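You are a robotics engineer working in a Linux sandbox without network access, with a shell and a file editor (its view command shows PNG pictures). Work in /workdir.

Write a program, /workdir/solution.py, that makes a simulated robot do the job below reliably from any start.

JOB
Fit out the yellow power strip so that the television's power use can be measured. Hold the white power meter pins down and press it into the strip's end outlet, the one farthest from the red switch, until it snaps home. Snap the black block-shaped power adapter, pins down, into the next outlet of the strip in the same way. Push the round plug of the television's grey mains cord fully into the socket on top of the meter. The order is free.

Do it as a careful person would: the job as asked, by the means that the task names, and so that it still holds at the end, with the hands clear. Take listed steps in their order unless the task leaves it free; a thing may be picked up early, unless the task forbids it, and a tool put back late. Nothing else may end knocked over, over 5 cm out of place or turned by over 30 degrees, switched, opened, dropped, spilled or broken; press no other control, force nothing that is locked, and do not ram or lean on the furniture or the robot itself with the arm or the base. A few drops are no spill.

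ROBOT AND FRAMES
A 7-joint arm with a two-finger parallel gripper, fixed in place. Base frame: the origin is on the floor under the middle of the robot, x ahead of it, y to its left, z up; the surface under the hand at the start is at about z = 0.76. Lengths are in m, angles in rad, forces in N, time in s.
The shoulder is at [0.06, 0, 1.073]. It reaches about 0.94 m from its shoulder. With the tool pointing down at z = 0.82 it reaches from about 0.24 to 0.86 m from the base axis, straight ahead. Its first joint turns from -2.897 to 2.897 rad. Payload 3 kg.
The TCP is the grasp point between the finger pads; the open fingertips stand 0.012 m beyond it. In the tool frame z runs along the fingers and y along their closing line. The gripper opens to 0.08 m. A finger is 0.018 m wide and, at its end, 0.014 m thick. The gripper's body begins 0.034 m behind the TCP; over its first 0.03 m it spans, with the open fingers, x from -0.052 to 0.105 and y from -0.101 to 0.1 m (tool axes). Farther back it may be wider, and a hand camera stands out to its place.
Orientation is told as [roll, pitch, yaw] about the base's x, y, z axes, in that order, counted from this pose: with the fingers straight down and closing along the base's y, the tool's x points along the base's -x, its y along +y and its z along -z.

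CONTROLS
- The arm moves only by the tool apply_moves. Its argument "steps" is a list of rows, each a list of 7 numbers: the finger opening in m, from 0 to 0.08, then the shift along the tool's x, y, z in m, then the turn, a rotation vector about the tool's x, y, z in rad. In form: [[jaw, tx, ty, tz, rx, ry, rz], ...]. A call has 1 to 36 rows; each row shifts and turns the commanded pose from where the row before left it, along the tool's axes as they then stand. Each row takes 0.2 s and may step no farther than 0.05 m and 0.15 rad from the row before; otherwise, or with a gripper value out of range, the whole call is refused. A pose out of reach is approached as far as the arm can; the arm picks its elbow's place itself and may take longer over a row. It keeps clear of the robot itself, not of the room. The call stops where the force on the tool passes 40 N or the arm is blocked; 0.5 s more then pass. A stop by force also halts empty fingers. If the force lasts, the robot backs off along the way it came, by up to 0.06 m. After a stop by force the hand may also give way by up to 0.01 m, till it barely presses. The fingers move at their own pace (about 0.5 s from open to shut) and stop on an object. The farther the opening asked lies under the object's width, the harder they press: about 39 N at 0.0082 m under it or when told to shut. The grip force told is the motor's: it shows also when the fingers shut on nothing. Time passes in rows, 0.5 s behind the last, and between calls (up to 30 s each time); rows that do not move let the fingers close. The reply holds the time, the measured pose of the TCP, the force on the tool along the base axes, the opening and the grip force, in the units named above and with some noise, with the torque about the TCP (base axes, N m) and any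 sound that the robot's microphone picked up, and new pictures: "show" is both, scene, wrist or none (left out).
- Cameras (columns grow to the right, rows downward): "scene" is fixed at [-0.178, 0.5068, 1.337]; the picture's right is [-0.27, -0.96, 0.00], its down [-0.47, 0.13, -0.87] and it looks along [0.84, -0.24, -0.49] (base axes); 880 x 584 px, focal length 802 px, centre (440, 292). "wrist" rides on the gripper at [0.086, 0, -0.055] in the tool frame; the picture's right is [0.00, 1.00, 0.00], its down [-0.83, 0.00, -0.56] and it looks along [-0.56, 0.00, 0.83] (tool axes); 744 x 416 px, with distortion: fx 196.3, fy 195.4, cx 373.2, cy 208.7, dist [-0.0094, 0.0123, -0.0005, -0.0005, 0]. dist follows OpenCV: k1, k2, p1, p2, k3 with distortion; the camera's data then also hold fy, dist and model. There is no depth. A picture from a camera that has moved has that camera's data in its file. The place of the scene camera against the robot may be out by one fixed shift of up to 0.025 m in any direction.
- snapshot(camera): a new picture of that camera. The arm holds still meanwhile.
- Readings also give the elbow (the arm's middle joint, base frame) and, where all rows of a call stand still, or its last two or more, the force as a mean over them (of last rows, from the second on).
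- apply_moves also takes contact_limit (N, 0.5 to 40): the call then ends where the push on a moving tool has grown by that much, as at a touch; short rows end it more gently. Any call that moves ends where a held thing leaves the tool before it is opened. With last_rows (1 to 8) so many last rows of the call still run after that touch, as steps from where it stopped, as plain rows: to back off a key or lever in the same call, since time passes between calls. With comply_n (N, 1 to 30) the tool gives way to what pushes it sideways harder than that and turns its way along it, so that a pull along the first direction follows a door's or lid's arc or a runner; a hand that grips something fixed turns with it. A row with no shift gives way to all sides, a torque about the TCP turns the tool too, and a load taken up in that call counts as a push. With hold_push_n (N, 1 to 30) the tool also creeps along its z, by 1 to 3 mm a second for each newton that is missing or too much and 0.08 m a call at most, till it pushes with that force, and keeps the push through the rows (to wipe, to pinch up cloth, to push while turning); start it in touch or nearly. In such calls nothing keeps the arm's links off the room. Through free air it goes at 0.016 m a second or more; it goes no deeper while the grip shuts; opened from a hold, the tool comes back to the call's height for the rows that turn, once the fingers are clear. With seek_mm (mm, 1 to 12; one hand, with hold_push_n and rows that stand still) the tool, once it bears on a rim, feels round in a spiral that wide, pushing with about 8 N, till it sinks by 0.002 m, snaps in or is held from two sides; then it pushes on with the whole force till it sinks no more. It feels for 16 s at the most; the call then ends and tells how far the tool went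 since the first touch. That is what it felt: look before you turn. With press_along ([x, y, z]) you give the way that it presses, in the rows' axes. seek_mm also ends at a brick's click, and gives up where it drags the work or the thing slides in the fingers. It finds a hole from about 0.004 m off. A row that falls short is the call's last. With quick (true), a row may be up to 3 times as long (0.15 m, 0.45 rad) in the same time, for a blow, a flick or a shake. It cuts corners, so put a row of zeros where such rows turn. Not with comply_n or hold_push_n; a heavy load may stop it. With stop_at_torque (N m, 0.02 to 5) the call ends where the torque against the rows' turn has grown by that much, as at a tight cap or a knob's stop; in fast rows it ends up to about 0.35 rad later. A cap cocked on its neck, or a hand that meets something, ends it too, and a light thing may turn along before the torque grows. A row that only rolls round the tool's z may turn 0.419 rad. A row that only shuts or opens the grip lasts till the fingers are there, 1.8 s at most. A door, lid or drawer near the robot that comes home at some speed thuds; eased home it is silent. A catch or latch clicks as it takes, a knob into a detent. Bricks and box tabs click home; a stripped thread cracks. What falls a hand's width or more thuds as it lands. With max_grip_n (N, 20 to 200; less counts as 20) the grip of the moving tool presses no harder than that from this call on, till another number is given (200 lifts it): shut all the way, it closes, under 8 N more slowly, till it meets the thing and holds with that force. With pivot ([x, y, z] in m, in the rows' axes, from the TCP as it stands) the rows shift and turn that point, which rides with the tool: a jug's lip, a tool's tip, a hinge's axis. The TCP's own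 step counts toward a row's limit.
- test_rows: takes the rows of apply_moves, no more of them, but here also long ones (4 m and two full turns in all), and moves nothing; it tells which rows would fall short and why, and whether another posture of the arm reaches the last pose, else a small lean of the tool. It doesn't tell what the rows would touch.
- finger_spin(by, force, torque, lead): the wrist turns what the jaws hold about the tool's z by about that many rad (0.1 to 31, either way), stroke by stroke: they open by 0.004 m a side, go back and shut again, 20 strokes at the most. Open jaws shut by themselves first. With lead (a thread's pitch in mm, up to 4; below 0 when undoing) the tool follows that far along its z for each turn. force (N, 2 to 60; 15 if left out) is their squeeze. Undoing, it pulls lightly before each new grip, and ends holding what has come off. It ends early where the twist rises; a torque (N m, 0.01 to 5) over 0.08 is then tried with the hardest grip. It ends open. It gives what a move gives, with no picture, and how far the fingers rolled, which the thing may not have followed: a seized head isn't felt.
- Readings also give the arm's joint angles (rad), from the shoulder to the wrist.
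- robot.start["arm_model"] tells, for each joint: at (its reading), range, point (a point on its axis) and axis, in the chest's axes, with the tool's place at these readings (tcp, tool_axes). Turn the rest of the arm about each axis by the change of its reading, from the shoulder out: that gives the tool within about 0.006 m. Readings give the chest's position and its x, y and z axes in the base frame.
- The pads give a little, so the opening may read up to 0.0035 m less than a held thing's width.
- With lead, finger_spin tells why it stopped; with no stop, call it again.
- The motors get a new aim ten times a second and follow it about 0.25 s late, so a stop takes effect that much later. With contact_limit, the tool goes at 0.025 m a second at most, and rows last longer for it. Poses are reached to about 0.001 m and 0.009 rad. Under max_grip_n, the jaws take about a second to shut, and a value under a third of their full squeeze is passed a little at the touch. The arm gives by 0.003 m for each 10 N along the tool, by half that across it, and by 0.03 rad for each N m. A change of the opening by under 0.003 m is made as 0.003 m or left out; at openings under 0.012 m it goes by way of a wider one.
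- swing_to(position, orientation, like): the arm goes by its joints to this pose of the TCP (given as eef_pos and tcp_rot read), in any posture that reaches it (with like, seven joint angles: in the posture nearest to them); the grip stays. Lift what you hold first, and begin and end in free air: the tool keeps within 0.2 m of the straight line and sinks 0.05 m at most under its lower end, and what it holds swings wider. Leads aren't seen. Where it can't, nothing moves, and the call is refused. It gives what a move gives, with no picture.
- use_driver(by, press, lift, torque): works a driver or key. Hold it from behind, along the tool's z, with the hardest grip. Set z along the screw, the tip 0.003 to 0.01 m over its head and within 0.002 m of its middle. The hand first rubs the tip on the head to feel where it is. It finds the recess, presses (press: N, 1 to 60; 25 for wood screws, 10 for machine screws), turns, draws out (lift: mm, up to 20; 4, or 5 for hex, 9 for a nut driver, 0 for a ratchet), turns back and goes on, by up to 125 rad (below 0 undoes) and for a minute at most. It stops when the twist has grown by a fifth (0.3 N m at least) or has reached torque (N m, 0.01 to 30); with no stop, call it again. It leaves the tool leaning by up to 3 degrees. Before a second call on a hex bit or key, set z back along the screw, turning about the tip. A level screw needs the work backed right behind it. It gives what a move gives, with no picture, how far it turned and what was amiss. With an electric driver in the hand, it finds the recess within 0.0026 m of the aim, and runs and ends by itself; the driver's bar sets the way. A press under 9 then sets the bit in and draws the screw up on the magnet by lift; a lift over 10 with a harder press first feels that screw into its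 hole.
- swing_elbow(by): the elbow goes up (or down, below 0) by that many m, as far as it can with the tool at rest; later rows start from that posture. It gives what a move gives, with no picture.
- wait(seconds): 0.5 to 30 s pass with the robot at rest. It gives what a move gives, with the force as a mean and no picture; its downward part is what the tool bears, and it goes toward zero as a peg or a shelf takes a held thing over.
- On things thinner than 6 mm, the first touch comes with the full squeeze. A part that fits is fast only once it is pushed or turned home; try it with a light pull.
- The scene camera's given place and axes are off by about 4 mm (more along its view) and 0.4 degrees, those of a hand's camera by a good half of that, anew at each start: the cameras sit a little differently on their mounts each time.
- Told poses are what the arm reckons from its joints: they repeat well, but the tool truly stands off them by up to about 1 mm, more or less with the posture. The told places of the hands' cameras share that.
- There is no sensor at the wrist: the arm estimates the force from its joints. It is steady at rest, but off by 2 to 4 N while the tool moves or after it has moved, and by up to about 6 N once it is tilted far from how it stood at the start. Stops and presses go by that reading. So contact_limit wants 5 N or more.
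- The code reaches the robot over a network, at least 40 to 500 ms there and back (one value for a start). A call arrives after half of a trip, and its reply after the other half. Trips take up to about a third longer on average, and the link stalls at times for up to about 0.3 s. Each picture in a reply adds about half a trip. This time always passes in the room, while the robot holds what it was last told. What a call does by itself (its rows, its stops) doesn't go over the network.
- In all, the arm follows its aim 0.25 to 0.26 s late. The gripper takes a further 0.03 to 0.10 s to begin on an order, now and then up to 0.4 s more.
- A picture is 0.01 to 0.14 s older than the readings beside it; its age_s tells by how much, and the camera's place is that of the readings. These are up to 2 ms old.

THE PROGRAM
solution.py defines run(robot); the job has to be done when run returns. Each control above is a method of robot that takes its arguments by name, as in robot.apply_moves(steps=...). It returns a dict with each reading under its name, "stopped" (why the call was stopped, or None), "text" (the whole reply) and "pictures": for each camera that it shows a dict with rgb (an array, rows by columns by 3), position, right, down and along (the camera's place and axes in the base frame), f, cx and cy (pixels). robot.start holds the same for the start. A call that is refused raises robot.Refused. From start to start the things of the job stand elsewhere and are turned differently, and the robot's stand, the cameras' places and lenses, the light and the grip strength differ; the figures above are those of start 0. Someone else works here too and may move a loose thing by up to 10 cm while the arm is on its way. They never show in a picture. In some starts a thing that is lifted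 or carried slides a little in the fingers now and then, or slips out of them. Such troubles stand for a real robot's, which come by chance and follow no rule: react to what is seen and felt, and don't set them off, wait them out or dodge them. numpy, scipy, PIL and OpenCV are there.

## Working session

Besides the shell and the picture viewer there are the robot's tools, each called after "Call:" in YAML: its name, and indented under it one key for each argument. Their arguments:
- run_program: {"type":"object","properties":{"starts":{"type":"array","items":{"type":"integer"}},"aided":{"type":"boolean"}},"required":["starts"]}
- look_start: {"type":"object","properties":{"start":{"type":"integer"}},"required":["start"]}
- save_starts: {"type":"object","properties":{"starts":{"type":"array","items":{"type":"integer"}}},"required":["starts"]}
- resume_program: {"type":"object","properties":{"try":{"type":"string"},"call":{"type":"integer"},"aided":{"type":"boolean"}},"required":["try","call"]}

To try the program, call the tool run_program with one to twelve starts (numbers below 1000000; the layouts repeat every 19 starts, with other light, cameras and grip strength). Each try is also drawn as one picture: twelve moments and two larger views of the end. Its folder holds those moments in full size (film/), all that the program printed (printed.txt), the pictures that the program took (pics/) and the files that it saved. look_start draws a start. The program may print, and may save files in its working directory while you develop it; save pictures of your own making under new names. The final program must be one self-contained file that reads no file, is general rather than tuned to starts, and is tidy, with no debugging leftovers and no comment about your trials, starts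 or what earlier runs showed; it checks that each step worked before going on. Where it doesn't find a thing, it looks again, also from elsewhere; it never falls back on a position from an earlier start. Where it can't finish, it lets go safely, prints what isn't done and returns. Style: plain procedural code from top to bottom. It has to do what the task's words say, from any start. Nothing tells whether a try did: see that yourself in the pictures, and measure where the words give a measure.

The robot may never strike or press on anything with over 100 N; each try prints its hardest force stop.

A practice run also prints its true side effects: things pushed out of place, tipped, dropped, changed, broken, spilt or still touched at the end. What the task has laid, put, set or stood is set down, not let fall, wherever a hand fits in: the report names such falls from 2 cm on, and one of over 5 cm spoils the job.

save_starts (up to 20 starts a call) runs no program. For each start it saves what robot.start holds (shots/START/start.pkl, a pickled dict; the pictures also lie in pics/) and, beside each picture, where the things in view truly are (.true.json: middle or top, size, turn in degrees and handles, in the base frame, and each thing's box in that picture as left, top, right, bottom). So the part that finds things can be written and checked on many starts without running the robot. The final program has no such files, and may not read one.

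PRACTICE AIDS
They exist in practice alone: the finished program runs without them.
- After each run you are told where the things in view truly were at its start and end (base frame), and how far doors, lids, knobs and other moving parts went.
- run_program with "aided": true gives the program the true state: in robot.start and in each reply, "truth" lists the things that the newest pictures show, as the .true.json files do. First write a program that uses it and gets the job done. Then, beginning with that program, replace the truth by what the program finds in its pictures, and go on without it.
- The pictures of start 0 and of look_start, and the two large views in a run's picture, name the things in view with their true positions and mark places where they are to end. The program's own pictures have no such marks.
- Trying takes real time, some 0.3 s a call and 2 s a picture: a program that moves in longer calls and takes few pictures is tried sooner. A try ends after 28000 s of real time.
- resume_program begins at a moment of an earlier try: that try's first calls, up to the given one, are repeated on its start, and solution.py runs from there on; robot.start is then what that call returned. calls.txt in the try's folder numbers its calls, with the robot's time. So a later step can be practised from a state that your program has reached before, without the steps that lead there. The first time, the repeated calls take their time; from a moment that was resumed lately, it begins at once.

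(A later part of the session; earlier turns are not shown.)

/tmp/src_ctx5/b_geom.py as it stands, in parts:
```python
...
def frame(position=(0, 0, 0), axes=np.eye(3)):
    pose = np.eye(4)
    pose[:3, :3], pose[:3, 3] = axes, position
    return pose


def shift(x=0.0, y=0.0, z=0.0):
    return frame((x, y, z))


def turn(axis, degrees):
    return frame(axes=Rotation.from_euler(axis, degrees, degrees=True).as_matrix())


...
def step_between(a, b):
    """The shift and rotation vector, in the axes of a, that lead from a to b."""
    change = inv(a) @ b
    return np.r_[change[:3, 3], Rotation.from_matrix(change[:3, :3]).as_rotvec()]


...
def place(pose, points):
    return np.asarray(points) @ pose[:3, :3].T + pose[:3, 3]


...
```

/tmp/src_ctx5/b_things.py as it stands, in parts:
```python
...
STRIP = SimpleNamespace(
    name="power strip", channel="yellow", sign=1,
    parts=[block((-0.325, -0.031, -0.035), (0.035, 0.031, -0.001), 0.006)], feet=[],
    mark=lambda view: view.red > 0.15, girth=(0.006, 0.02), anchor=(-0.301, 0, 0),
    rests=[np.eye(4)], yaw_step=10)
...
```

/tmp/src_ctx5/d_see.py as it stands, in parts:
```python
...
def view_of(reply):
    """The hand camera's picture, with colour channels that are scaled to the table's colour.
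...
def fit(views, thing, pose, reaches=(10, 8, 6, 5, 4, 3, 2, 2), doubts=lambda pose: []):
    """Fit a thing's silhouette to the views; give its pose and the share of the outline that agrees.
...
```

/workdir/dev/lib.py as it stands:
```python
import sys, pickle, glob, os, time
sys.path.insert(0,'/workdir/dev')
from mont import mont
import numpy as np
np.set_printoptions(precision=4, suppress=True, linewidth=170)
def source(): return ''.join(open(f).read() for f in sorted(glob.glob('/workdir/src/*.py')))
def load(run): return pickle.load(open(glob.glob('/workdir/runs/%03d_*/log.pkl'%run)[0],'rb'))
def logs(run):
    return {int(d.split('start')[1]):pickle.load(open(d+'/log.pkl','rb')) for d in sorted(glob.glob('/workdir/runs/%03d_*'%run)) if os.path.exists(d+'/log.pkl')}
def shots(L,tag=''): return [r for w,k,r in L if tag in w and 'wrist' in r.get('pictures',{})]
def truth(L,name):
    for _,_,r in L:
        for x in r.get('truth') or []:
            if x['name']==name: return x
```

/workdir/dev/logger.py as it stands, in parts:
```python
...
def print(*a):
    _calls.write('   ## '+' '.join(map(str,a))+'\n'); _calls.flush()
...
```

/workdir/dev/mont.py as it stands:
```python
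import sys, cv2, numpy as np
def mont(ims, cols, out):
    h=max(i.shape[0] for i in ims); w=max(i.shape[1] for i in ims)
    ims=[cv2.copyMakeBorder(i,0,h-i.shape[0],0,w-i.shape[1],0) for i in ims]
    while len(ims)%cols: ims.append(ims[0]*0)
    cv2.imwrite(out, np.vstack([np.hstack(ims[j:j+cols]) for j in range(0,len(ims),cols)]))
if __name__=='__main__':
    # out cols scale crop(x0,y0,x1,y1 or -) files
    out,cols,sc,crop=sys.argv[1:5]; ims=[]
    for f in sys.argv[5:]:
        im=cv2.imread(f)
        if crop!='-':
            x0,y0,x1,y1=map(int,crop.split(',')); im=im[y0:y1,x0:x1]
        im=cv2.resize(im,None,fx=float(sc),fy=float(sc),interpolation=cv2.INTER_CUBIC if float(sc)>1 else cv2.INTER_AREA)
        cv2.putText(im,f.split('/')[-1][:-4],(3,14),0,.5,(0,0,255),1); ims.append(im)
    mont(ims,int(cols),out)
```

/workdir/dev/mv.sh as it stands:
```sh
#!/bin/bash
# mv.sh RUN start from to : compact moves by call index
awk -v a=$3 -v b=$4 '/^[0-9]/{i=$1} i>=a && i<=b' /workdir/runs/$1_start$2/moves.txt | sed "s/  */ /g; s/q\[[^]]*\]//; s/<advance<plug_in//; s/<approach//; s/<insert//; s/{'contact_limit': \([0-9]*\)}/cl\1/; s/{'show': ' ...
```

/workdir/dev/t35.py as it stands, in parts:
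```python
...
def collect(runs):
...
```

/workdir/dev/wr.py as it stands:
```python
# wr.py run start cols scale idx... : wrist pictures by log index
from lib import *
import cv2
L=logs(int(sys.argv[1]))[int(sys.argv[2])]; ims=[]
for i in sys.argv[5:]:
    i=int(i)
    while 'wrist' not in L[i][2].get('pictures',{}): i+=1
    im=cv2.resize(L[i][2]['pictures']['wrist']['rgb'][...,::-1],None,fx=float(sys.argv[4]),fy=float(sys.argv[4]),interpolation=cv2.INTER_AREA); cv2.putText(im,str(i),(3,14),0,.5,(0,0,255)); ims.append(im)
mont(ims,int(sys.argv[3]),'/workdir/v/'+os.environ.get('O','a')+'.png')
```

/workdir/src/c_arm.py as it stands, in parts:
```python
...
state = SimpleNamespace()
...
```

```bash
cd /workdir; W=150 dev/mv.sh 028 14 143 158; W=150 dev/mv.sh 028 16 202 218;  cd dev; python3 - <<'EOF'
from lib import *
for s,a,b in ((14,140,172),(16,200,232)):
    L=pickle.load(open('/workdir/runs/028_start%d/log.pkl'%s,'rb'))
    for i in range(a,b):
        for x in L[i][2].get('truth') or []:
            if x['name'] in('power meter','power board') and L[i][2].get('pictures'): print(s,i,x['name'],x['centre'],x['yaw'])
EOF
```

```text
143 move<carry<feel_in<advance cl12 n1 p[0.6313, 0.5371, 0.8353] r[ 0. 1.2 146.7] F[0.7, -1.2, -2.5] op0.0598  
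144 move<carry<feel_in<advance cl12 n1 p[0.6304, 0.5379, 0.8342] r[ 0.6 1.2 146.7] F[1.3, -0.1, -2.3] op0.0598  
145 lower<feel_in cl6 n6 p[0.631, 0.5381, 0.8321] r[ 0.6 1.2 146.7] F[0.6, -0.8, -0.5] op0.0598  stopped in row 5: the force on the tool changed by as
 ## touch 16.9
146 feel_in {'hold_push_n': 12, 'seek_mm': 4} n3 p[0.6322, 0.5354, 0.8175] r[ 0.5 0.4 146.6] F[0.3, 0.1, 0.5] op0.0598  stopped in row 3: it sank and 
 ## seek [ 2. -1.3 2.2 -0.2 0.8 -0. ] it sank and bears again, or is held from t
147 lower<press_home cl32 n10 p[0.6321, 0.5357, 0.8163] r[ 0.6 0.4 146.6] F[-9.0, -9.0, 26.1] op0.0599  snap
148 press_home  n2 p[0.6322, 0.5358, 0.8163] r[ 0.6 0.4 146.6] F[-8.3, -8.4, 26.0] op0.0599  
 ## press 32 snap 1.0 [-8.3, -8.4, 26.0]
149 bear<press_home<advance  n1 p[0.6323, 0.5359, 0.8163] r[ 0.6 0.4 146.6] F[-8.0, -7.8, 26.0] op0.0598  
150 bear<press_home  n1 p[0.6324, 0.536, 0.8163] r[ 0.6 0.4 146.7] F[-4.7, -4.7, 15.2] op0.0598  
151 bear<press_home<advance  n1 p[0.6325, 0.5361, 0.8163] r[ 0.6 0.4 146.7] F[-4.3, -4.7, 14.9] op0.0598  
152 bear<press_home  n1 p[0.6325, 0.5361, 0.8163] r[ 0.6 0.4 146.7] F[-2.9, -1.0, 7.1] op0.0598  
153 bear<press_home<advance  n1 p[0.6325, 0.5361, 0.8163] r[ 0.6 0.4 146.7] F[-2.9, -1.1, 7.0] op0.0598  
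154 bear<press_home  n1 p[0.6326, 0.5361, 0.8163] r[ 0.6 0.4 146.7] F[-1.5, 0.2, 3.9] op0.0598  
155 bear<press_home<advance  n1 p[0.6326, 0.5361, 0.8163] r[ 0.6 0.4 146.7] F[-1.6, 0.0, 3.9] op0.0598  
156 set_jaw<let_go  n4 p[0.6326, 0.5362, 0.8164] r[ 0.6 0.4 146.7] F[1.2, -0.1, 0.2] op0.0799  
157 move<let_go  n4 p[0.6331, 0.5357, 0.8841] r[ 0.5 0.4 146.6] F[-0.8, -0.3, -1.8] op0.0799  
158 move<travel<look<look_round<check_seated  n2 p[0.6328, 0.5354, 0.9597] r[ 0.6 0.4 146.7] F[-0.1, -1.5, -0.8] op0.0799  
202 move<carry<feel_in<advance cl12 n1 p[0.5975, 0.4302, 0.8347] r[ 1.1 1.1 146.8] F[0.9, 1.0, -2.7] op0.0601  
203 lower<feel_in cl6 n6 p[0.598, 0.4304, 0.8317] r[ 1.1 1.1 146.8] F[1.0, 1.1, 0.1] op0.0601  stopped in row 5: the force on the tool changed by as m
 ## touch 16.9
204 feel_in {'hold_push_n': 12, 'seek_mm': 4} n3 p[0.5983, 0.4293, 0.8175] r[ 1.3 1.4 146.6] F[1.3, -0.7, 0.0] op0.0601  stopped in row 3: it sank and
 ## seek [ 1. -0.6 2.8 -0.1 -0.3 -0.6] it sank and bears again, or is held from t
205 lower<press_home cl32 n10 p[0.5986, 0.4284, 0.8161] r[ 1.2 0.8 146.7] F[-0.8, 1.6, 0.2] op0.0601  stopped in row 10: the force on the tool changed
206 press_home  n2 p[0.5986, 0.4284, 0.8161] r[ 1.2 0.8 146.7] F[-0.6, 1.6, -1.1] op0.0601  
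 ## press 32 snap 1.3 [-0.6, 1.6, -1.1]
207 bear<press_home<advance  n1 p[0.5986, 0.4285, 0.8161] r[ 1.2 0.8 146.7] F[-0.9, 1.6, -1.1] op0.0601  
208 set_jaw<let_go  n4 p[0.599, 0.4286, 0.8148] r[ 1.2 1.3 146.5] F[-0.5, 2.1, -0.4] op0.08  
209 move<let_go  n4 p[0.5991, 0.4296, 0.8841] r[ 1.2 1.3 146.6] F[0.1, 0.9, -3.7] op0.08  
210 move<travel<look<look_round<check_seated  n2 p[0.5997, 0.4298, 0.9621] r[ 1.2 1.3 146.5] F[-0.2, 0.5, -1.4] op0.08  
211 travel<look<look_round<check_seated  n0 p[0.5736, 0.4471, 0.961] r[ 0. 0. -161.9] F[0.6, 1.6, -0.4] op0.08  
212 move<travel<look<look_round<check_seated  n1 p[0.5723, 0.4465, 0.9431] r[ 0. -0.1 -162. ] F[-0.6, 1.7, -1.6] op0.08  
213 look<look_round<check_seated<advance  n1 p[0.5724, 0.4465, 0.9434] r[ 0. 0. -162.] F[-0.6, 1.5, -1.8] op0.08  
214 move<travel<look<look_round<check_seated  n1 p[0.5723, 0.4471, 0.9606] r[ 0. 0. -162.] F[-0.3, 2.6, -2.0] op0.08  
215 travel<look<look_round<check_seated  n0 p[0.5734, 0.4468, 0.961] r[ 0. -0.2 77.9] F[-1.0, 2.3, -1.1] op0.08  
216 move<travel<look<look_round<check_seated  n1 p[0.5725, 0.4471, 0.9437] r[-0.3 0.2 78. ] F[0.1, 1.4, -0.6] op0.08  
217 look<look_round<check_seated<advance  n1 p[0.5724, 0.4471, 0.9435] r[-0.2 0.2 78. ] F[0.1, 1.4, -1.0] op0.08  
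218 move<travel<look<look_round<check_seated  n1 p[0.5727, 0.4472, 0.9605] r[-0.2 0.2 78. ] F[2.6, 1.1, -1.6] op0.08  
14 140 power meter [0.605, 0.554, 0.836] -33.0
14 140 power board [0.513, 0.614, 0.777] -33.0
14 161 power meter [0.603, 0.547, 0.809] -34.0
14 161 power board [0.511, 0.609, 0.777] -34.0
14 165 power meter [0.603, 0.547, 0.809] -34.0
14 165 power board [0.511, 0.609, 0.777] -34.0
14 169 power meter [0.603, 0.547, 0.809] -34.0
14 169 power board [0.511, 0.609, 0.777] -34.0
16 213 power meter [0.568, 0.439, 0.809] -34.0
16 213 power board [0.476, 0.501, 0.777] -34.0
16 217 power meter [0.568, 0.439, 0.809] -34.0
16 217 power board [0.476, 0.501, 0.777] -34.0
16 221 power meter [0.568, 0.439, 0.809] -34.0
16 221 power board [0.476, 0.501, 0.777] -34.0
16 225 power meter [0.568, 0.439, 0.809] -34.0
16 225 power board [0.476, 0.501, 0.777] -34.0
16 229 power meter [0.568, 0.439, 0.809] -34.0
16 229 power board [0.476, 0.501, 0.777] -34.0
```

```bash
cd /workdir/runs; grep -A1 "## seated" 02[1-8]*/moves.txt | grep -v "^--" | sed 's/moves.txt.//; s/   ## //; s/  */ /g' | paste - - | awk '{sub(/[0-9]*_start[0-9]*\/depth/,"");print}' | grep -v adapter | cut -c1-110; cd ../dev; python3 wr.py 28 14 2 0.8 140 161;
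```

```text
021_start2/seated power meter 0.92	 [ 1.3 0.3 0.6 -0.7 -0.4 0.1]
021_start2/seated television plug 0.84	 [ 0.5 1.6 0.3 -2.4 0.9 2.2]
021_start3/seated power meter 0.93	 [ 0.8 -1.2 1. -0.6 -0.3 -0.2]
021_start3/seated television plug 0.83	 [-0.4 1.8 0.6 -2.2 -0.3 -3.4]
021_start4/seated power meter 0.93	 [ 1.4 1.2 0.8 0.5 -0.2 -0. ]
021_start4/seated television plug 0.82	 [0.4 1. 1.5 0.9 0.2 1.2]
021_start5/seated power meter 0.94	 [ 0.8 1. 0.8 0.7 -0.3 -0.2]
021_start5/seated television plug 0.86	 [-0.2 2.2 0.2 0.5 -0.5 -0.9]
022_start2/seated power meter 0.93	 [ 1.2 0.5 0.4 -0.5 -0.4 0.1]
023_start7/seated power meter 0.92	 [ 0.7 -0.3 0.5 -1.6 -0.2 -0.3]
024_start6/seated power meter 0.92	 [ 1.4 -0.8 0.5 -0. -0.2 -0. ]
024_start8/seated power meter 0.93	 [ 1.3 -0.8 1.1 -0.7 -0.2 0.3]
025_start10/seated power meter 0.92	 [ 1.9 -0.6 0.3 -1.4 0.1 -0.2]
025_start13/seated power meter 0.93	 [ 1.8 0.1 0.6 0.1 -0.3 0. ]
025_start13/seated television plug 0.85	 [ 0.1 2. -0. -0.5 0.2 -1.9]
025_start16/seated power meter 0.94	 [ 2.5 -2.1 0.6 -0.2 -0.4 -0.1]
025_start17/seated power meter 0.92	 [ 1.6 -1.1 0.7 -0.4 -0.1 0.4]
025_start17/seated television plug 0.86	 [ 0.3 2. 0.7 -0.9 0.9 1.9]
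025_start4/seated power meter 0.92	 [ 1.9 1.3 0.7 -0. -0.3 0.3]
025_start4/seated television plug 0.84	 [ 0.2 0.3 -0.5 0.2 -0.3 -0.1]
025_start9/seated power meter 0.92	 [ 1.7 0.3 0.3 0.4 -0.3 -0.2]
025_start9/seated television plug 0.82	 [ 0.9 1.5 0.5 -0.1 0.3 0.7]
026_start10/seated power meter 0.93	 [ 1.5 -2.3 0.3 -0.3 0.1 0.1]
026_start10/seated television plug 0.21	026_start10/330 move<travel<look<inspect_strip<inspect_strip {} n1 | t
026_start16/seated power meter 0.94	 [ 1.7 -6.4 0.9 -0.5 -0.3 -1.3]
026_start16/seated television plug 0.52	 [-0.5 3. 7.4 -1.8 -1. 1. ]
026_start16/seated television plug 0.58	 [ 1.3 2. 7.3 0.8 -1. -4.1]
026_start6/seated power meter 0.92	 [ 2. -0.7 0.5 -0.5 -0.2 -0.6]
026_start6/seated television plug 0.84	 [-0.4 1. -0.1 -0.3 0. -4. ]
026_start9/seated power meter 0.93	 [ 1.8 -0. 0.5 -0.1 -0.3 -0.1]
026_start9/seated television plug 0.8	 [ 1.5 0.9 1.2 -3.7 1.5 0.1]
028_start10/seated power meter 0.93	 [ 1.6 0.1 0.4 0.4 -0. 0.1]
028_start10/seated television plug 0.84	 [ 0.4 0.4 -0.4 0.3 -0.6 -4.2]
028_start11/seated power meter 0.93	 [ 1.9 -0.4 0.8 0.4 -0.4 -0.1]
028_start11/seated television plug 0.79	 [-1. 0.7 1.1 -2.2 -1.2 -2.7]
028_start12/seated power meter 0.92	 [ 2.2 -0.7 0.6 -0.5 -0.3 0.4]
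028_start14/seated power meter 0.94	 [ 2.4 -8.3 1. 0.1 -0.2 -1.2]
028_start14/seated television plug 0.81	 [ 0.9 1.4 0.5 -0.6 0.2 -0.3]
028_start16/seated power meter 0.93	 [ 1. -10.3 0.7 -1.4 -0.3 -1.5]
028_start16/seated television plug 0.79	 [ 0.3 2.5 0.9 -4.3 0.8 1.3]
028_start2/seated power meter 0.93	 [ 1.2 0.7 0.6 0.3 -0.3 0.1]
028_start2/seated television plug 0.83	 [ 1.2 -0.2 1. -1.5 1.4 1. ]
028_start3/seated power meter 0.93	 [ 1.6 -0.5 0.7 -0.1 -0.2 0.3]
028_start3/seated television plug 0.82	 [-0.4 1.6 0.1 -1.9 -0.5 -2.7]
028_start8/seated power meter 0.93	 [ 1.5 -1.4 0.9 -0.8 -0.2 0. ]
028_start8/seated television plug 0.84	 [ 0. 1.8 0.2 -1. 1.1 -4.6]
```

```bash
cd /workdir; cat > solution.py <<'EOF'
def run(robot):
    def step(rows):
        r=robot.apply_moves(steps=rows,show="both")
        print(rows[0],r['eef_pos'],r['opening'],r['force'],[(x['centre'],x['yaw']) for x in r['truth'] if x['name']=='power meter'])
    step([[0,0,0,0,0,0,0]])
    step([[0.08,0,0,0,0,0,0]]*4)
    step([[0.08,0,0,-0.017,0,0,0]]*4)
EOF
sed -n '206,210p' runs/028_start16/calls.txt | cut -c1-150
```

```text
206 353.4 s apply_moves
207 354.2 s apply_moves
208 355.8 s apply_moves
209 357.2 s apply_moves
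210 358.2 s apply_moves
```

Call:
resume_program:
  try: "028_start16"
  call: 207
  aided: true

```text
start 16: the program ran to its end; ended at 358 s after 3 calls; force stops 0; side effects: none; picture: runs/029_start16/film.png
truly, at the start (base frame, m): second board outlet middle [0.493, 0.499, 0.794], turned -33.0 degrees; right board outlet middle [0.6, 0.43, 0.794], turned -33.0 degrees; television plug middle [0.508, 0.326, 0.793], turned -162.0 degrees; meter outlet middle [0.435, 0.272, 0.82], turned -49.0 degrees; power adapter middle [0.379, 0.436, 0.791], turned -45.0 degrees; meter mode key middle [0.407, 0.334, 0.804], slid to -0.0 (shut 0.0, open 0.001); power board switch middle [0.347, 0.593, 0.796], turned to 12.0 degrees (shut -12.0, open 12.0); meter reset key middle [0.423, 0.316, 0.81], slid to -0.0 (shut 0.0, open 0.001); power meter middle [0.417, 0.293, 0.782], turned -49.0 degrees
truly, at the end (base frame, m): television plug middle [0.506, 0.323, 0.793], turned -158.0 degrees; meter outlet middle [0.598, 0.418, 0.838], turned -34.0 degrees; meter reset key middle [0.574, 0.459, 0.84], slid to -0.0 (shut 0.0, open 0.001); power meter middle [0.568, 0.439, 0.809], turned -34.0 degrees; meter mode key middle [0.554, 0.472, 0.84], slid to -0.0 (shut 0.0, open 0.001); power adapter middle [0.488, 0.489, 0.811], turned -34.0 degrees; power board middle [0.476, 0.501, 0.777], turned -34.0 degrees; gamepad plug middle [0.756, 0.451, 0.791], turned -91.0 degrees; gamepad cord middle [0.772, 0.524, 0.767]; phono plug middle [0.718, 0.665, 0.765], turned -37.0 degrees; adapter cord middle [0.785, 0.631, 0.771]; phono plug middle [0.731, 0.679, 0.765], turned -27.0 degrees; sixteen-bit game console middle [0.891, 0.403, 0.794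], turned -91.0 degrees; power board switch middle [0.346, 0.588, 0.796], turned to 12.0 degrees (shut -12.0, open 12.0); universal remote right key middle [0.767, 0.715, 0.779], slid to -0.0 (shut 0.0, open 0.001); universal remote louder key middle [0.753, 0.723, 0.779], slid to -0.0 (shut 0.0, open 0.001)
truly, parts that move: meter mode key slides from 0 (shut) to 1 (open) mm: -0 at the start, -0 to -0 on the way, -0 at the end; power board switch turns from -12 (shut) to 12 (open) degrees: 12 at the start, 12 to 12 on the way, 12 at the end; meter reset key slides from 0 (shut) to 1 (open) mm: -0 at the start, -0 to -0 on the way, -0 at the end; console power switch slides from 0 (shut) to 12 (open) mm: 12 at the start, 12 to 12 on the way, 12 at the end; console reset button slides from 0 (shut) to 3 (open) mm: -0 at the start, -0 to -0 on the way, -0 at the end; universal remote right key slides from 0 (shut) to 1 (open) mm: -0 at the start, -0 to -0 on the way, -0 at the end; universal remote louder key slides from 0 (shut) to 1 (open) mm: -0 at the start, -0 to -0 on the way, -0 at the end; universal remote av key slides from 0 (shut) to 1 (open) mm: -0 at the start, -0 to -0 on the way, -0 at the end
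[0, 0, 0, 0, 0, 0, 0] [0.5989, 0.4286, 0.816] 0.0601 [-0.7, 1.8, -1.2] [([0.573, 0.445, 0.809], -33.0)]
[0.08, 0, 0, 0, 0, 0, 0] [0.599, 0.4293, 0.815] 0.08 [0.5, -0.1, -0.1] [([0.568, 0.439, 0.809], -34.0)]
[0.08, 0, 0, -0.017, 0, 0, 0] [0.5981, 0.4308, 0.8824] 0.08 [-0.6, 0.6, -1.3] [([0.568, 0.439, 0.809], -34.0)]
```

```bash
cd /workdir; ls runs/029_start16/pics | head; python3 dev/mont.py v/a.png 2 0.75 - $(ls runs/029_start16/pics/*wrist.png | tail -3 | head -2) $(ls runs/029_start16/pics/*scene.png | tail -3 | head -2)
```

```text
248_scene.json
248_scene.png
248_wrist.json
248_wrist.png
249_scene.json
249_scene.png
249_wrist.json
249_wrist.png
250_scene.json
250_scene.png
```

View /workdir/v/a.png

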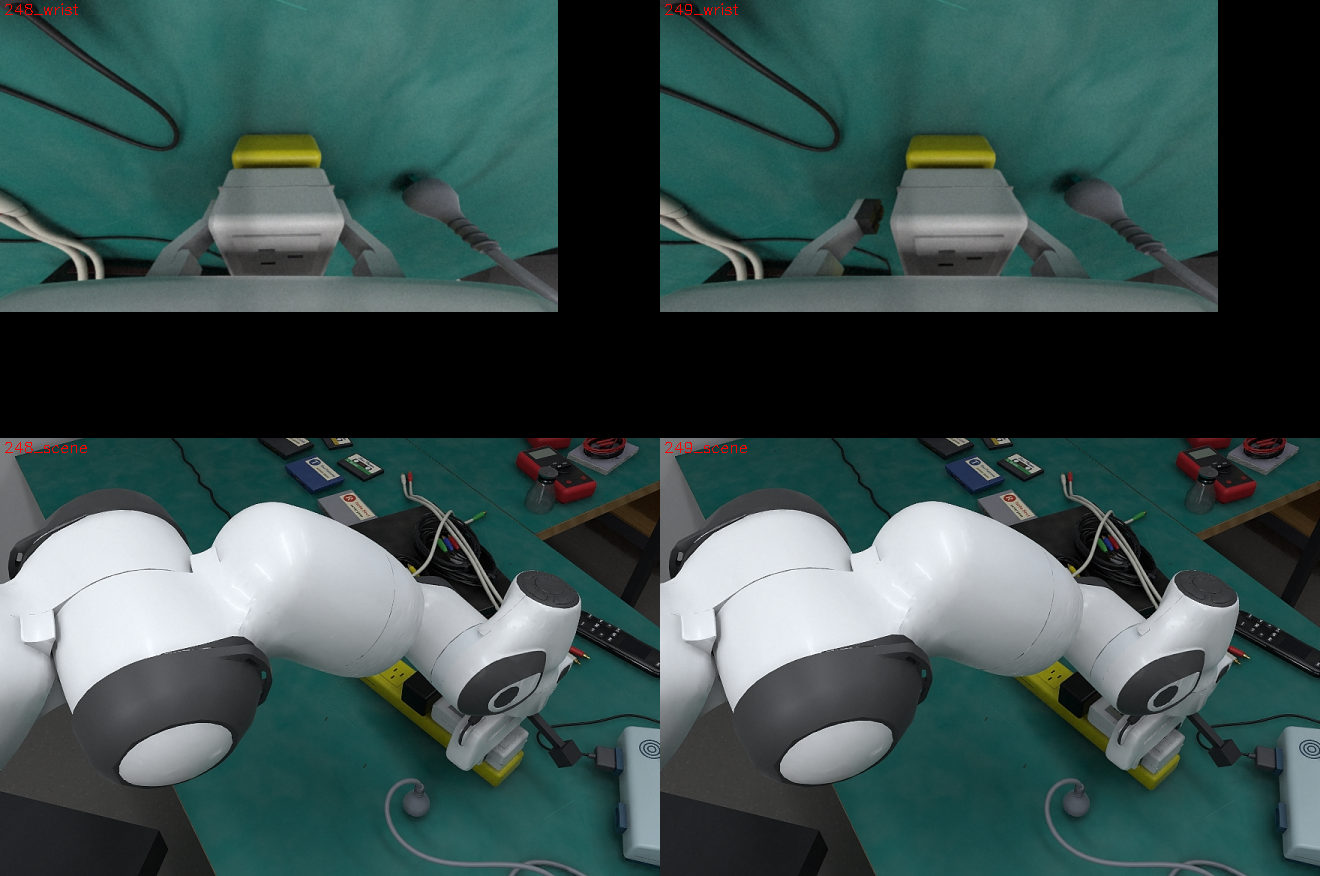

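```bash
cd /workdir/dev; cat > t40.py <<'EOF'
from lib import *
for d in sorted(glob.glob('/workdir/runs/0*')):
    if int(os.path.basename(d)[:3])<int(sys.argv[1]) or not os.path.exists(d+'/log.pkl'): continue
    L=pickle.load(open(d+'/log.pkl','rb')); last={}; low={}
    for i,(w,k,r) in enumerate(L):
        if 'eef_pos' in r:
            for n,(j,c) in last.items(): low[n]=min(low.get(n,9),np.linalg.norm(np.array(r['eef_pos'])-c))
        if not r.get('pictures'): continue
        for x in r.get('truth') or []:
            n=x['name']
            if n in('meter outlet','meter mode key','meter reset key') or 'cord' in n or 'key' in n or 'outlet' in n or 'switch' in n: continue
            c=np.array(x['centre'])
            if n in last and np.linalg.norm(c-last[n][1])>0.015 and low[n]>0.075 and 'held' not in w: print(os.path.basename(d),n,last[n][0],i,np.round(c-last[n][1],3),'nearest %.2f'%low[n],w[:50])
            last[n]=(i,c); low[n]=np.linalg.norm(np.array(r['eef_pos'])-c)
EOF
python3 t40.py 14 | grep -v "023_\|024_" | head -40
```

```text
014_start2 phono plug 5 5 [0.013 0.014 0.   ] nearest 0.29 look<calibrate<inspect<find
014_start2 phono plug 5 9 [-0.013 -0.014  0.   ] nearest 0.31 look<calibrate<inspect<find
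014_start2 phono plug 9 9 [0.013 0.014 0.   ] nearest 0.29 look<calibrate<inspect<find
014_start2 phono plug 9 13 [-0.013 -0.014  0.   ] nearest 0.31 look<calibrate<inspect<find
014_start2 phono plug 13 13 [0.013 0.014 0.   ] nearest 0.29 look<calibrate<inspect<find
014_start2 phono plug 13 21 [-0.013 -0.014  0.   ] nearest 0.31 look<calibrate<inspect<find
014_start2 phono plug 21 21 [0.013 0.014 0.   ] nearest 0.32 look<calibrate<inspect<find
014_start2 phono plug 21 30 [-0.49   0.117  0.   ] nearest 0.34 look<inspect<find
014_start2 phono plug 30 33 [ 0.477 -0.131  0.   ] nearest 0.42 look<inspect<find
014_start2 phono plug 33 36 [-0.477  0.131  0.   ] nearest 0.42 look<check_unmoved<take
015_start2 phono plug 5 5 [0.013 0.014 0.   ] nearest 0.29 look<calibrate<inspect<find
015_start2 phono plug 5 9 [-0.013 -0.014  0.   ] nearest 0.31 look<calibrate<inspect<find
015_start2 phono plug 9 9 [0.013 0.014 0.   ] nearest 0.29 look<calibrate<inspect<find
015_start2 phono plug 9 13 [-0.013 -0.014  0.   ] nearest 0.31 look<calibrate<inspect<find
015_start2 phono plug 13 13 [0.013 0.014 0.   ] nearest 0.29 look<calibrate<inspect<find
015_start2 phono plug 13 21 [-0.013 -0.014  0.   ] nearest 0.31 look<calibrate<inspect<find
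015_start2 phono plug 21 21 [0.013 0.014 0.   ] nearest 0.32 look<calibrate<inspect<find
015_start2 phono plug 21 27 [-0.49   0.117  0.   ] nearest 0.34 look<inspect<find
015_start2 phono plug 30 33 [ 0.477 -0.131  0.   ] nearest 0.42 look<inspect<find
015_start2 phono plug 33 36 [-0.477  0.131  0.   ] nearest 0.42 look<check_unmoved<take
016_start0 phono plug 5 5 [0.013 0.014 0.   ] nearest 0.29 look<calibrate<inspect<find
016_start0 phono plug 5 9 [-0.013 -0.014  0.   ] nearest 0.31 look<calibrate<inspect<find
016_start0 phono plug 9 9 [0.013 0.014 0.   ] nearest 0.29 look<calibrate<inspect<find
016_start0 phono plug 9 13 [-0.013 -0.014  0.   ] nearest 0.31 look<calibrate<inspect<find
016_start0 phono plug 13 13 [0.013 0.014 0.   ] nearest 0.29 look<calibrate<inspect<find
016_start0 phono plug 13 17 [-0.013 -0.014  0.   ] nearest 0.31 look<calibrate<inspect<find
016_start0 phono plug 17 17 [0.013 0.014 0.   ] nearest 0.30 look<calibrate<inspect<find
016_start0 phono plug 17 21 [-0.013 -0.014  0.   ] nearest 0.32 look<calibrate<inspect<find
016_start0 phono plug 21 21 [0.013 0.014 0.   ] nearest 0.30 look<calibrate<inspect<find
016_start0 phono plug 21 27 [-0.013 -0.014  0.   ] nearest 0.32 look<inspect<find<plug_in
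016_start0 phono plug 27 30 [-0.478  0.131  0.   ] nearest 0.44 look<inspect<find<plug_in
016_start0 phono plug 30 33 [ 0.478 -0.131  0.   ] nearest 0.42 look<inspect<find<plug_in
016_start0 phono plug 36 36 [0.013 0.014 0.   ] nearest 0.31 look<inspect<socket_for<plug_in
016_start0 phono plug 36 39 [-0.491  0.117  0.   ] nearest 0.33 look<check_unmoved<take<plug_in
016_start0 phono plug 44 46 [ 0.476 -0.137  0.   ] nearest 0.39 look<insert<plug_in
016_start0 phono plug 46 46 [0.015 0.02  0.   ] nearest 0.24 look<insert<plug_in
016_start0 phono plug 46 60 [-0.015 -0.02   0.   ] nearest 0.27 look<inspect<plug_in
016_start0 phono plug 60 60 [0.015 0.02  0.   ] nearest 0.33 look<inspect<plug_in
016_start0 phono plug 60 62 [-0.015 -0.02   0.   ] nearest 0.35 look<inspect<plug_in
016_start0 phono plug 62 62 [0.015 0.02  0.   ] nearest 0.33 look<inspect<plug_inTraceback (most recent call last):
  File "/workdir/dev/t40.py", line 13, in <module>
    if n in last and np.linalg.norm(c-last[n][1])>0.015 and low[n]>0.075 and 'held' not in w: print(os.path.basename(d),n,last[n][0],i,np.round(c-last[n][1],3),'nearest %.2f'%low[n],w[:50])
                                                                                              ~~~~~^^^^^^^^^^^^^^^^^^^^^^^^^^^^^^^^^^^^^^^^^^^^^^^^^^^^^^^^^^^^^^^^^^^^^^^^^^^^^^^^^^^^^^^^^^
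BrokenPipeError: [Errno 32] Broken pipe
```

```bash
cd /workdir/dev; python3 t40.py 14 | grep -v "023_\|024_\|phono" | head -30; ls /workdir/runs | sed 's/.*start//' | sort -n | uniq -c | tr '\n' ' '
```

```text
016_start0 power adapter 87 89 [0.034 0.057 0.   ] nearest 0.08 look<insert<plug_in
016_start0 power board 87 89 [0.032 0.053 0.   ] nearest 0.12 look<insert<plug_in
016_start2 power adapter 93 95 [0.036 0.056 0.   ] nearest 0.08 look<insert<plug_in
016_start2 power board 93 95 [0.034 0.053 0.   ] nearest 0.12 look<insert<plug_in
017_start0 game cartridge 157 411 [ 0.641 -0.574  0.059] nearest 0.35 look<inspect<find<plug_in
025_start17 white lead 60 60 [ 0.01   0.013 -0.002] nearest 0.22 look<look_round<inspect<find
025_start17 white lead 60 64 [-0.01  -0.013  0.002] nearest 0.23 look<look_round<inspect<find
025_start17 white lead 64 64 [ 0.01   0.013 -0.002] nearest 0.22 look<look_round<inspect<find
025_start17 white lead 64 68 [-0.01  -0.013  0.002] nearest 0.23 look<look_round<inspect<find
025_start17 white lead 68 68 [ 0.01   0.013 -0.002] nearest 0.22 look<look_round<inspect<find
025_start17 power adapter 68 72 [-0.057  0.032 -0.014] nearest 0.08 look<look_round<inspect<find
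025_start17 white lead 68 72 [-0.01  -0.013  0.002] nearest 0.23 look<look_round<inspect<find
025_start17 white lead 72 72 [ 0.01   0.013 -0.002] nearest 0.21 look<look_round<inspect<find
025_start17 white lead 72 76 [-0.01  -0.013  0.002] nearest 0.23 look<look_round<inspect<find
025_start17 white lead 76 76 [ 0.01   0.013 -0.002] nearest 0.21 look<look_round<inspect<find
025_start17 power adapter 76 80 [-0.023  0.029 -0.007] nearest 0.09 look<look_round<inspect<find
025_start17 white lead 76 80 [-0.01  -0.013  0.002] nearest 0.23 look<look_round<inspect<find
025_start17 white lead 80 80 [ 0.01   0.013 -0.002] nearest 0.21 look<look_round<inspect<find
025_start17 power adapter 80 83 [ 0.081 -0.558  0.123] nearest 0.10 look<guesses_for<find<advance
025_start17 power adapter 83 86 [ 0.115  0.448 -0.158] nearest 0.13 look<look_round<inspect<find
025_start17 white lead 80 86 [-0.01  -0.013  0.002] nearest 0.23 look<look_round<inspect<find
025_start17 white lead 86 86 [ 0.01   0.013 -0.002] nearest 0.23 look<look_round<inspect<find
025_start17 white lead 86 90 [-0.01  -0.013  0.002] nearest 0.25 look<look_round<inspect<find
025_start17 white lead 90 90 [ 0.01   0.013 -0.002] nearest 0.23 look<look_round<inspect<find
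025_start17 power adapter 90 94 [-0.016  0.     0.004] nearest 0.14 look<look_round<inspect<find
025_start17 white lead 90 94 [-0.01  -0.013  0.002] nearest 0.25 look<look_round<inspect<find
025_start17 white lead 94 94 [ 0.01   0.013 -0.002] nearest 0.23 look<look_round<inspect<find
025_start17 power adapter 94 98 [-0.017 -0.007  0.006] nearest 0.13 look<look_round<inspect<find
025_start17 white lead 94 98 [-0.01  -0.013  0.002] nearest 0.23 look<look_round<inspect<find
025_start17 white lead 98 98 [ 0.01   0.013 -0.002] nearest 0.21 look<look_round<inspect<find
      9 0       6 1      15 2       6 3       2 4       2 5       3 6       1 7       2 8       3 9       5 10       2 11       2 12       1 13       1 14       1 15       5 16       2 17       1 18 Traceback (most recent call last):
  File "/workdir/dev/t40.py", line 13, in <module>
    if n in last and np.linalg.norm(c-last[n][1])>0.015 and low[n]>0.075 and 'held' not in w: print(os.path.basename(d),n,last[n][0],i,np.round(c-last[n][1],3),'nearest %.2f'%low[n],w[:50])
                                                                                              ~~~~~^^^^^^^^^^^^^^^^^^^^^^^^^^^^^^^^^^^^^^^^^^^^^^^^^^^^^^^^^^^^^^^^^^^^^^^^^^^^^^^^^^^^^^^^^^
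BrokenPipeError: [Errno 32] Broken pipe
```

```bash
cd /workdir/runs; grep -h -B1 "## touch" 02[1-8]*/moves.txt | grep -v "^--" | paste - - | awk '{c=($0~/stopped/)?"c":"FREE"; print $NF c}' | sort -n | tr '\n' ' '; echo; grep -c "socket unseen" 02[5-8]*/moves.txt | grep -v ":0"; grep -h "## socket [0-9]" 02[5-8]*/moves.txt | awk '{print $3}' | sort | uniq -c
```

```text
8.8FREE 8.9FREE 9.0FREE 9.2FREE 9.3FREE 9.4FREE 9.4FREE 9.7FREE 11.5c 11.7c 11.7c 12.0c 12.1FREE 12.6c 12.7c 13.0c 13.0c 13.1c 13.2c 13.8c 15.1c 15.3c 15.5c 15.5c 15.7c 15.7c 15.9c 15.9c 15.9c 16.0c 16.0c 16.0c 16.0c 16.1c 16.1c 16.1c 16.1c 16.1c 16.2c 16.2c 16.2c 16.2c 16.2c 16.2c 16.3c 16.3c 16.3c 16.4c 16.4c 16.4c 16.4c 16.4c 16.4c 16.4c 16.4c 16.5c 16.5c 16.5c 16.6c 16.6c 16.6c 16.7c 16.7c 16.7c 16.7c 16.7c 16.7c 16.7c 16.7c 16.7c 16.8c 16.8c 16.8c 16.8c 16.9c 16.9c 16.9c 16.9c 17.0c 17.0c 17.0c 17.0c 17.0c 17.1c 17.1c 17.1c 17.1c 17.2c 17.2c 17.3c 17.3c 17.3c 17.3c 17.3c 17.3c 17.4c 17.4c 17.4c 17.4c 17.5c 17.5c 17.6c 17.6c 17.8c 17.9c 19.0c 21.0c 
025_start4/moves.txt:1
028_start2/moves.txt:1
028_start8/moves.txt:1
     36 0
      5 1
      9 2
      2 3
```

```bash
cd /workdir/dev; cat > t41.py <<'EOF'
from t35 import *
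E=collect(range(25,29)); 
for j,(d,i,k,r,t) in enumerate(E):
    if k['thing']=='television plug' : continue
    b=[x for x in r['truth'] if x['name']=='power board']
    if not b or not(j+1==len(E) or E[j+1][0]!=d or E[j+1][1]-i>8): continue
    b=b[0]; state.mount=k['mount']; view=view_of(r)
    pose=frame([*b['centre'][:2],0.7953])@turn('z',b['yaw'])@shift(0.145)
    out=[]
    for dx,dy in ((0,0),(.02,0),(-.02,0),(.06,0),(-.06,0),(0,.02),(0,-.05)):
        p=pose@shift(dx,dy)
        seen,share=fit([view],STRIP,p,(8,6,4,3,2),lambda o:step_between(p,o)[2:]/[.001,.03,.03,.05])
        out.append('%.2f/%2.0f'%(share,1e3*norm(place(seen,(0,0,0))-p[:3,3])))
    print(d,i,k['thing'][:7],'  '.join(out))
EOF
python3 t41.py
```

```text
025_start10 54 adapter 0.87/ 2  0.65/ 2  0.67/ 6  0.58/ 2  0.64/ 6  0.26/ 6  0.15/11
025_start10 117 power m 0.31/ 2  0.07/ 0  0.22/10  0.07/ 0  0.00/ 0  0.12/ 7  0.05/11
025_start13 56 adapter 0.88/ 1  0.64/ 2  0.67/ 8  0.59/ 8  0.62/ 8  0.16/ 6  0.04/ 4
025_start13 123 power m 0.30/ 1  0.07/ 0  0.20/ 9  0.07/ 0  0.00/ 0  0.12/10  0.05/15
025_start16 56 adapter 0.88/ 1  0.64/ 2  0.66/ 7  0.57/ 3  0.64/ 7  0.19/ 6  0.05/ 3
025_start16 173 power m 0.51/ 2  0.12/ 2  0.50/20  0.19/ 2  0.07/25  0.17/ 6  0.04/ 8
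025_start16 182 power m 0.52/ 1  0.12/ 1  0.45/19  0.19/ 1  0.07/25  0.15/ 6  0.06/12
025_start16 203 power m 0.91/ 2  0.75/ 8  0.69/ 4  0.75/ 4  0.66/ 6  0.89/18  0.05/ 9
025_start16 254 power m 0.50/ 1  0.12/ 1  0.50/19  0.19/ 1  0.07/25  0.15/ 6  0.06/11
025_start17 44 adapter 0.73/ 1  0.50/ 3  0.48/ 4  0.38/ 3  0.40/11  0.11/ 0  0.06/14
025_start17 161 adapter 1.00/ 1  0.94/ 1  0.79/ 1  0.00/ 0  0.57/ 1  0.05/ 0  0.00/ 0
025_start17 211 adapter 0.84/ 1  0.61/ 7  0.63/ 3  0.55/ 5  0.60/ 7  0.11/ 4  0.04/ 7
025_start17 272 power m 0.33/ 1  0.08/ 1  0.23/10  0.07/ 1  0.00/ 0  0.12/ 8  0.05/10
025_start4 54 adapter 0.88/ 2  0.64/ 2  0.65/ 9  0.59/ 5  0.64/11  0.12/ 6  0.07/12
025_start4 116 power m 0.28/ 0  0.07/ 1  0.21/11  0.07/ 0  0.00/ 1  0.12/11  0.06/15
025_start9 58 adapter 0.88/ 1  0.68/ 4  0.65/ 6  0.59/12  0.62/ 7  0.16/ 6  0.05/ 2
025_start9 123 power m 0.33/ 2  0.07/ 1  0.23/10  0.07/ 1  0.00/ 0  0.12/ 8  0.05/10
026_start10 52 adapter 0.88/ 2  0.64/ 7  0.67/ 6  0.59/ 2  0.64/ 6  0.26/ 6  0.10/11
026_start10 120 power m 1.00/ 1  1.00/ 1  1.00/ 1  1.00/ 1  0.89/12  0.11/ 1  0.00/ 0
026_start10 181 power m 0.36/ 1  0.08/ 0  0.24/10  0.08/ 0  0.00/ 0  0.13/ 9  0.05/ 9
026_start16 56 adapter 0.88/ 1  0.65/ 3  0.67/ 6  0.57/ 2  0.63/ 9  0.20/ 6  0.08/11
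026_start16 126 power m 0.85/ 2  0.88/ 2  0.89/ 2  0.88/ 1  0.89/ 2  0.00/ 0  0.15/ 3
026_start16 187 power m 0.37/ 1  0.08/ 1  0.25/ 9  0.08/ 1  0.02/ 8  0.14/ 9  0.05/ 9
026_start6 52 adapter 0.88/ 1  0.65/ 2  0.65/ 5  0.58/ 2  0.64/ 9  0.09/ 7  0.07/11
026_start6 117 power m 1.00/ 0  1.00/ 3  1.00/ 0  0.83/ 7  1.00/ 0  0.20/ 1  0.00/ 0
026_start6 176 power m 0.32/ 2  0.06/ 1  0.25/16  0.08/ 1  0.00/ 0  0.15/ 9  0.06/ 7
026_start9 58 adapter 0.87/ 1  0.66/ 4  0.67/ 7  0.57/10  0.62/10  0.16/ 5  0.07/11
026_start9 134 power m 0.38/ 1  0.09/ 1  0.25/ 9  0.07/ 1  0.00/ 0  0.15/ 8  0.06/13
028_start10 58 adapter 0.87/ 2  0.64/ 2  0.66/ 6  0.58/ 2  0.64/ 9  0.26/ 6  0.13/15
028_start10 139 power m 0.35/ 1  0.08/ 0  0.23/10  0.07/ 0  0.00/ 0  0.14/10  0.04/10
028_start11 60 adapter 0.88/ 3  0.65/ 6  0.68/12  0.59/11  0.62/ 7  0.12/ 6  0.05/ 1
028_start11 142 power m 0.51/ 1  0.32/ 4  0.37/ 7  0.08/ 2  0.20/11  0.15/ 7  0.19/15
028_start12 58 adapter 0.88/ 1  0.65/ 2  0.66/ 6  0.59/ 2  0.65/ 7  0.21/ 7  0.15/13
028_start12 132 power m 0.36/ 1  0.08/ 1  0.27/11  0.08/ 1  0.00/ 0  0.13/ 8  0.06/11
028_start14 60 adapter 0.90/ 1  0.66/ 2  0.69/15  0.58/ 8  0.66/ 5  0.09/ 6  0.14/15
028_start14 140 power m 0.38/ 1  0.09/ 0  0.25/ 9  0.07/ 0  0.00/ 0  0.14/ 9  0.05/ 9
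028_start16 62 adapter 0.88/ 1  0.66/ 1  0.65/ 6  0.57/ 3  0.64/ 7  0.19/ 6  0.15/15
028_start16 133 power m 0.84/ 2  0.84/ 2  0.85/ 2  0.83/ 1  0.85/ 3  0.00/ 0  0.16/ 3
028_start16 198 power m 0.38/ 1  0.09/ 1  0.26/10  0.08/ 0  0.01/ 8  0.14/10  0.06/11
028_start2 58 adapter 0.88/ 2  0.64/ 3  0.66/10  0.59/ 3  0.64/10  0.21/ 5  0.03/ 8
028_start2 144 power m 0.34/ 2  0.09/ 1  0.24/10  0.07/ 1  0.00/ 0  0.13/ 9  0.04/11
028_start3 58 adapter 0.88/ 2  0.64/ 2  0.65/ 7  0.58/ 7  0.63/11  0.19/ 6  0.08/12
028_start3 148 power m 0.35/ 1  0.11/ 1  0.34/ 7  0.08/ 1  0.15/ 9  0.14/ 9  0.04/ 8
028_start8 150 adapter 0.94/ 2  0.90/16  0.94/20  0.65/ 4  0.74/14  0.40/16  0.09/13
028_start8 213 adapter 1.00/ 2  0.90/ 8  1.00/18  0.86/ 5  0.69/ 1  0.30/ 7  0.01/ 0
028_start8 268 adapter 0.77/ 1  0.76/ 1  0.78/ 1  0.83/ 2  0.64/ 2  0.52/12  0.00/ 1
028_start8 339 adapter 0.88/ 1  0.66/ 1  0.66/ 3  0.57/ 7  0.63/ 9  0.20/ 7  0.08/ 8
028_start8 416 power m 0.39/ 1  0.09/ 1  0.28/10  0.08/ 1  0.00/ 0  0.15/ 9  0.06/15
```

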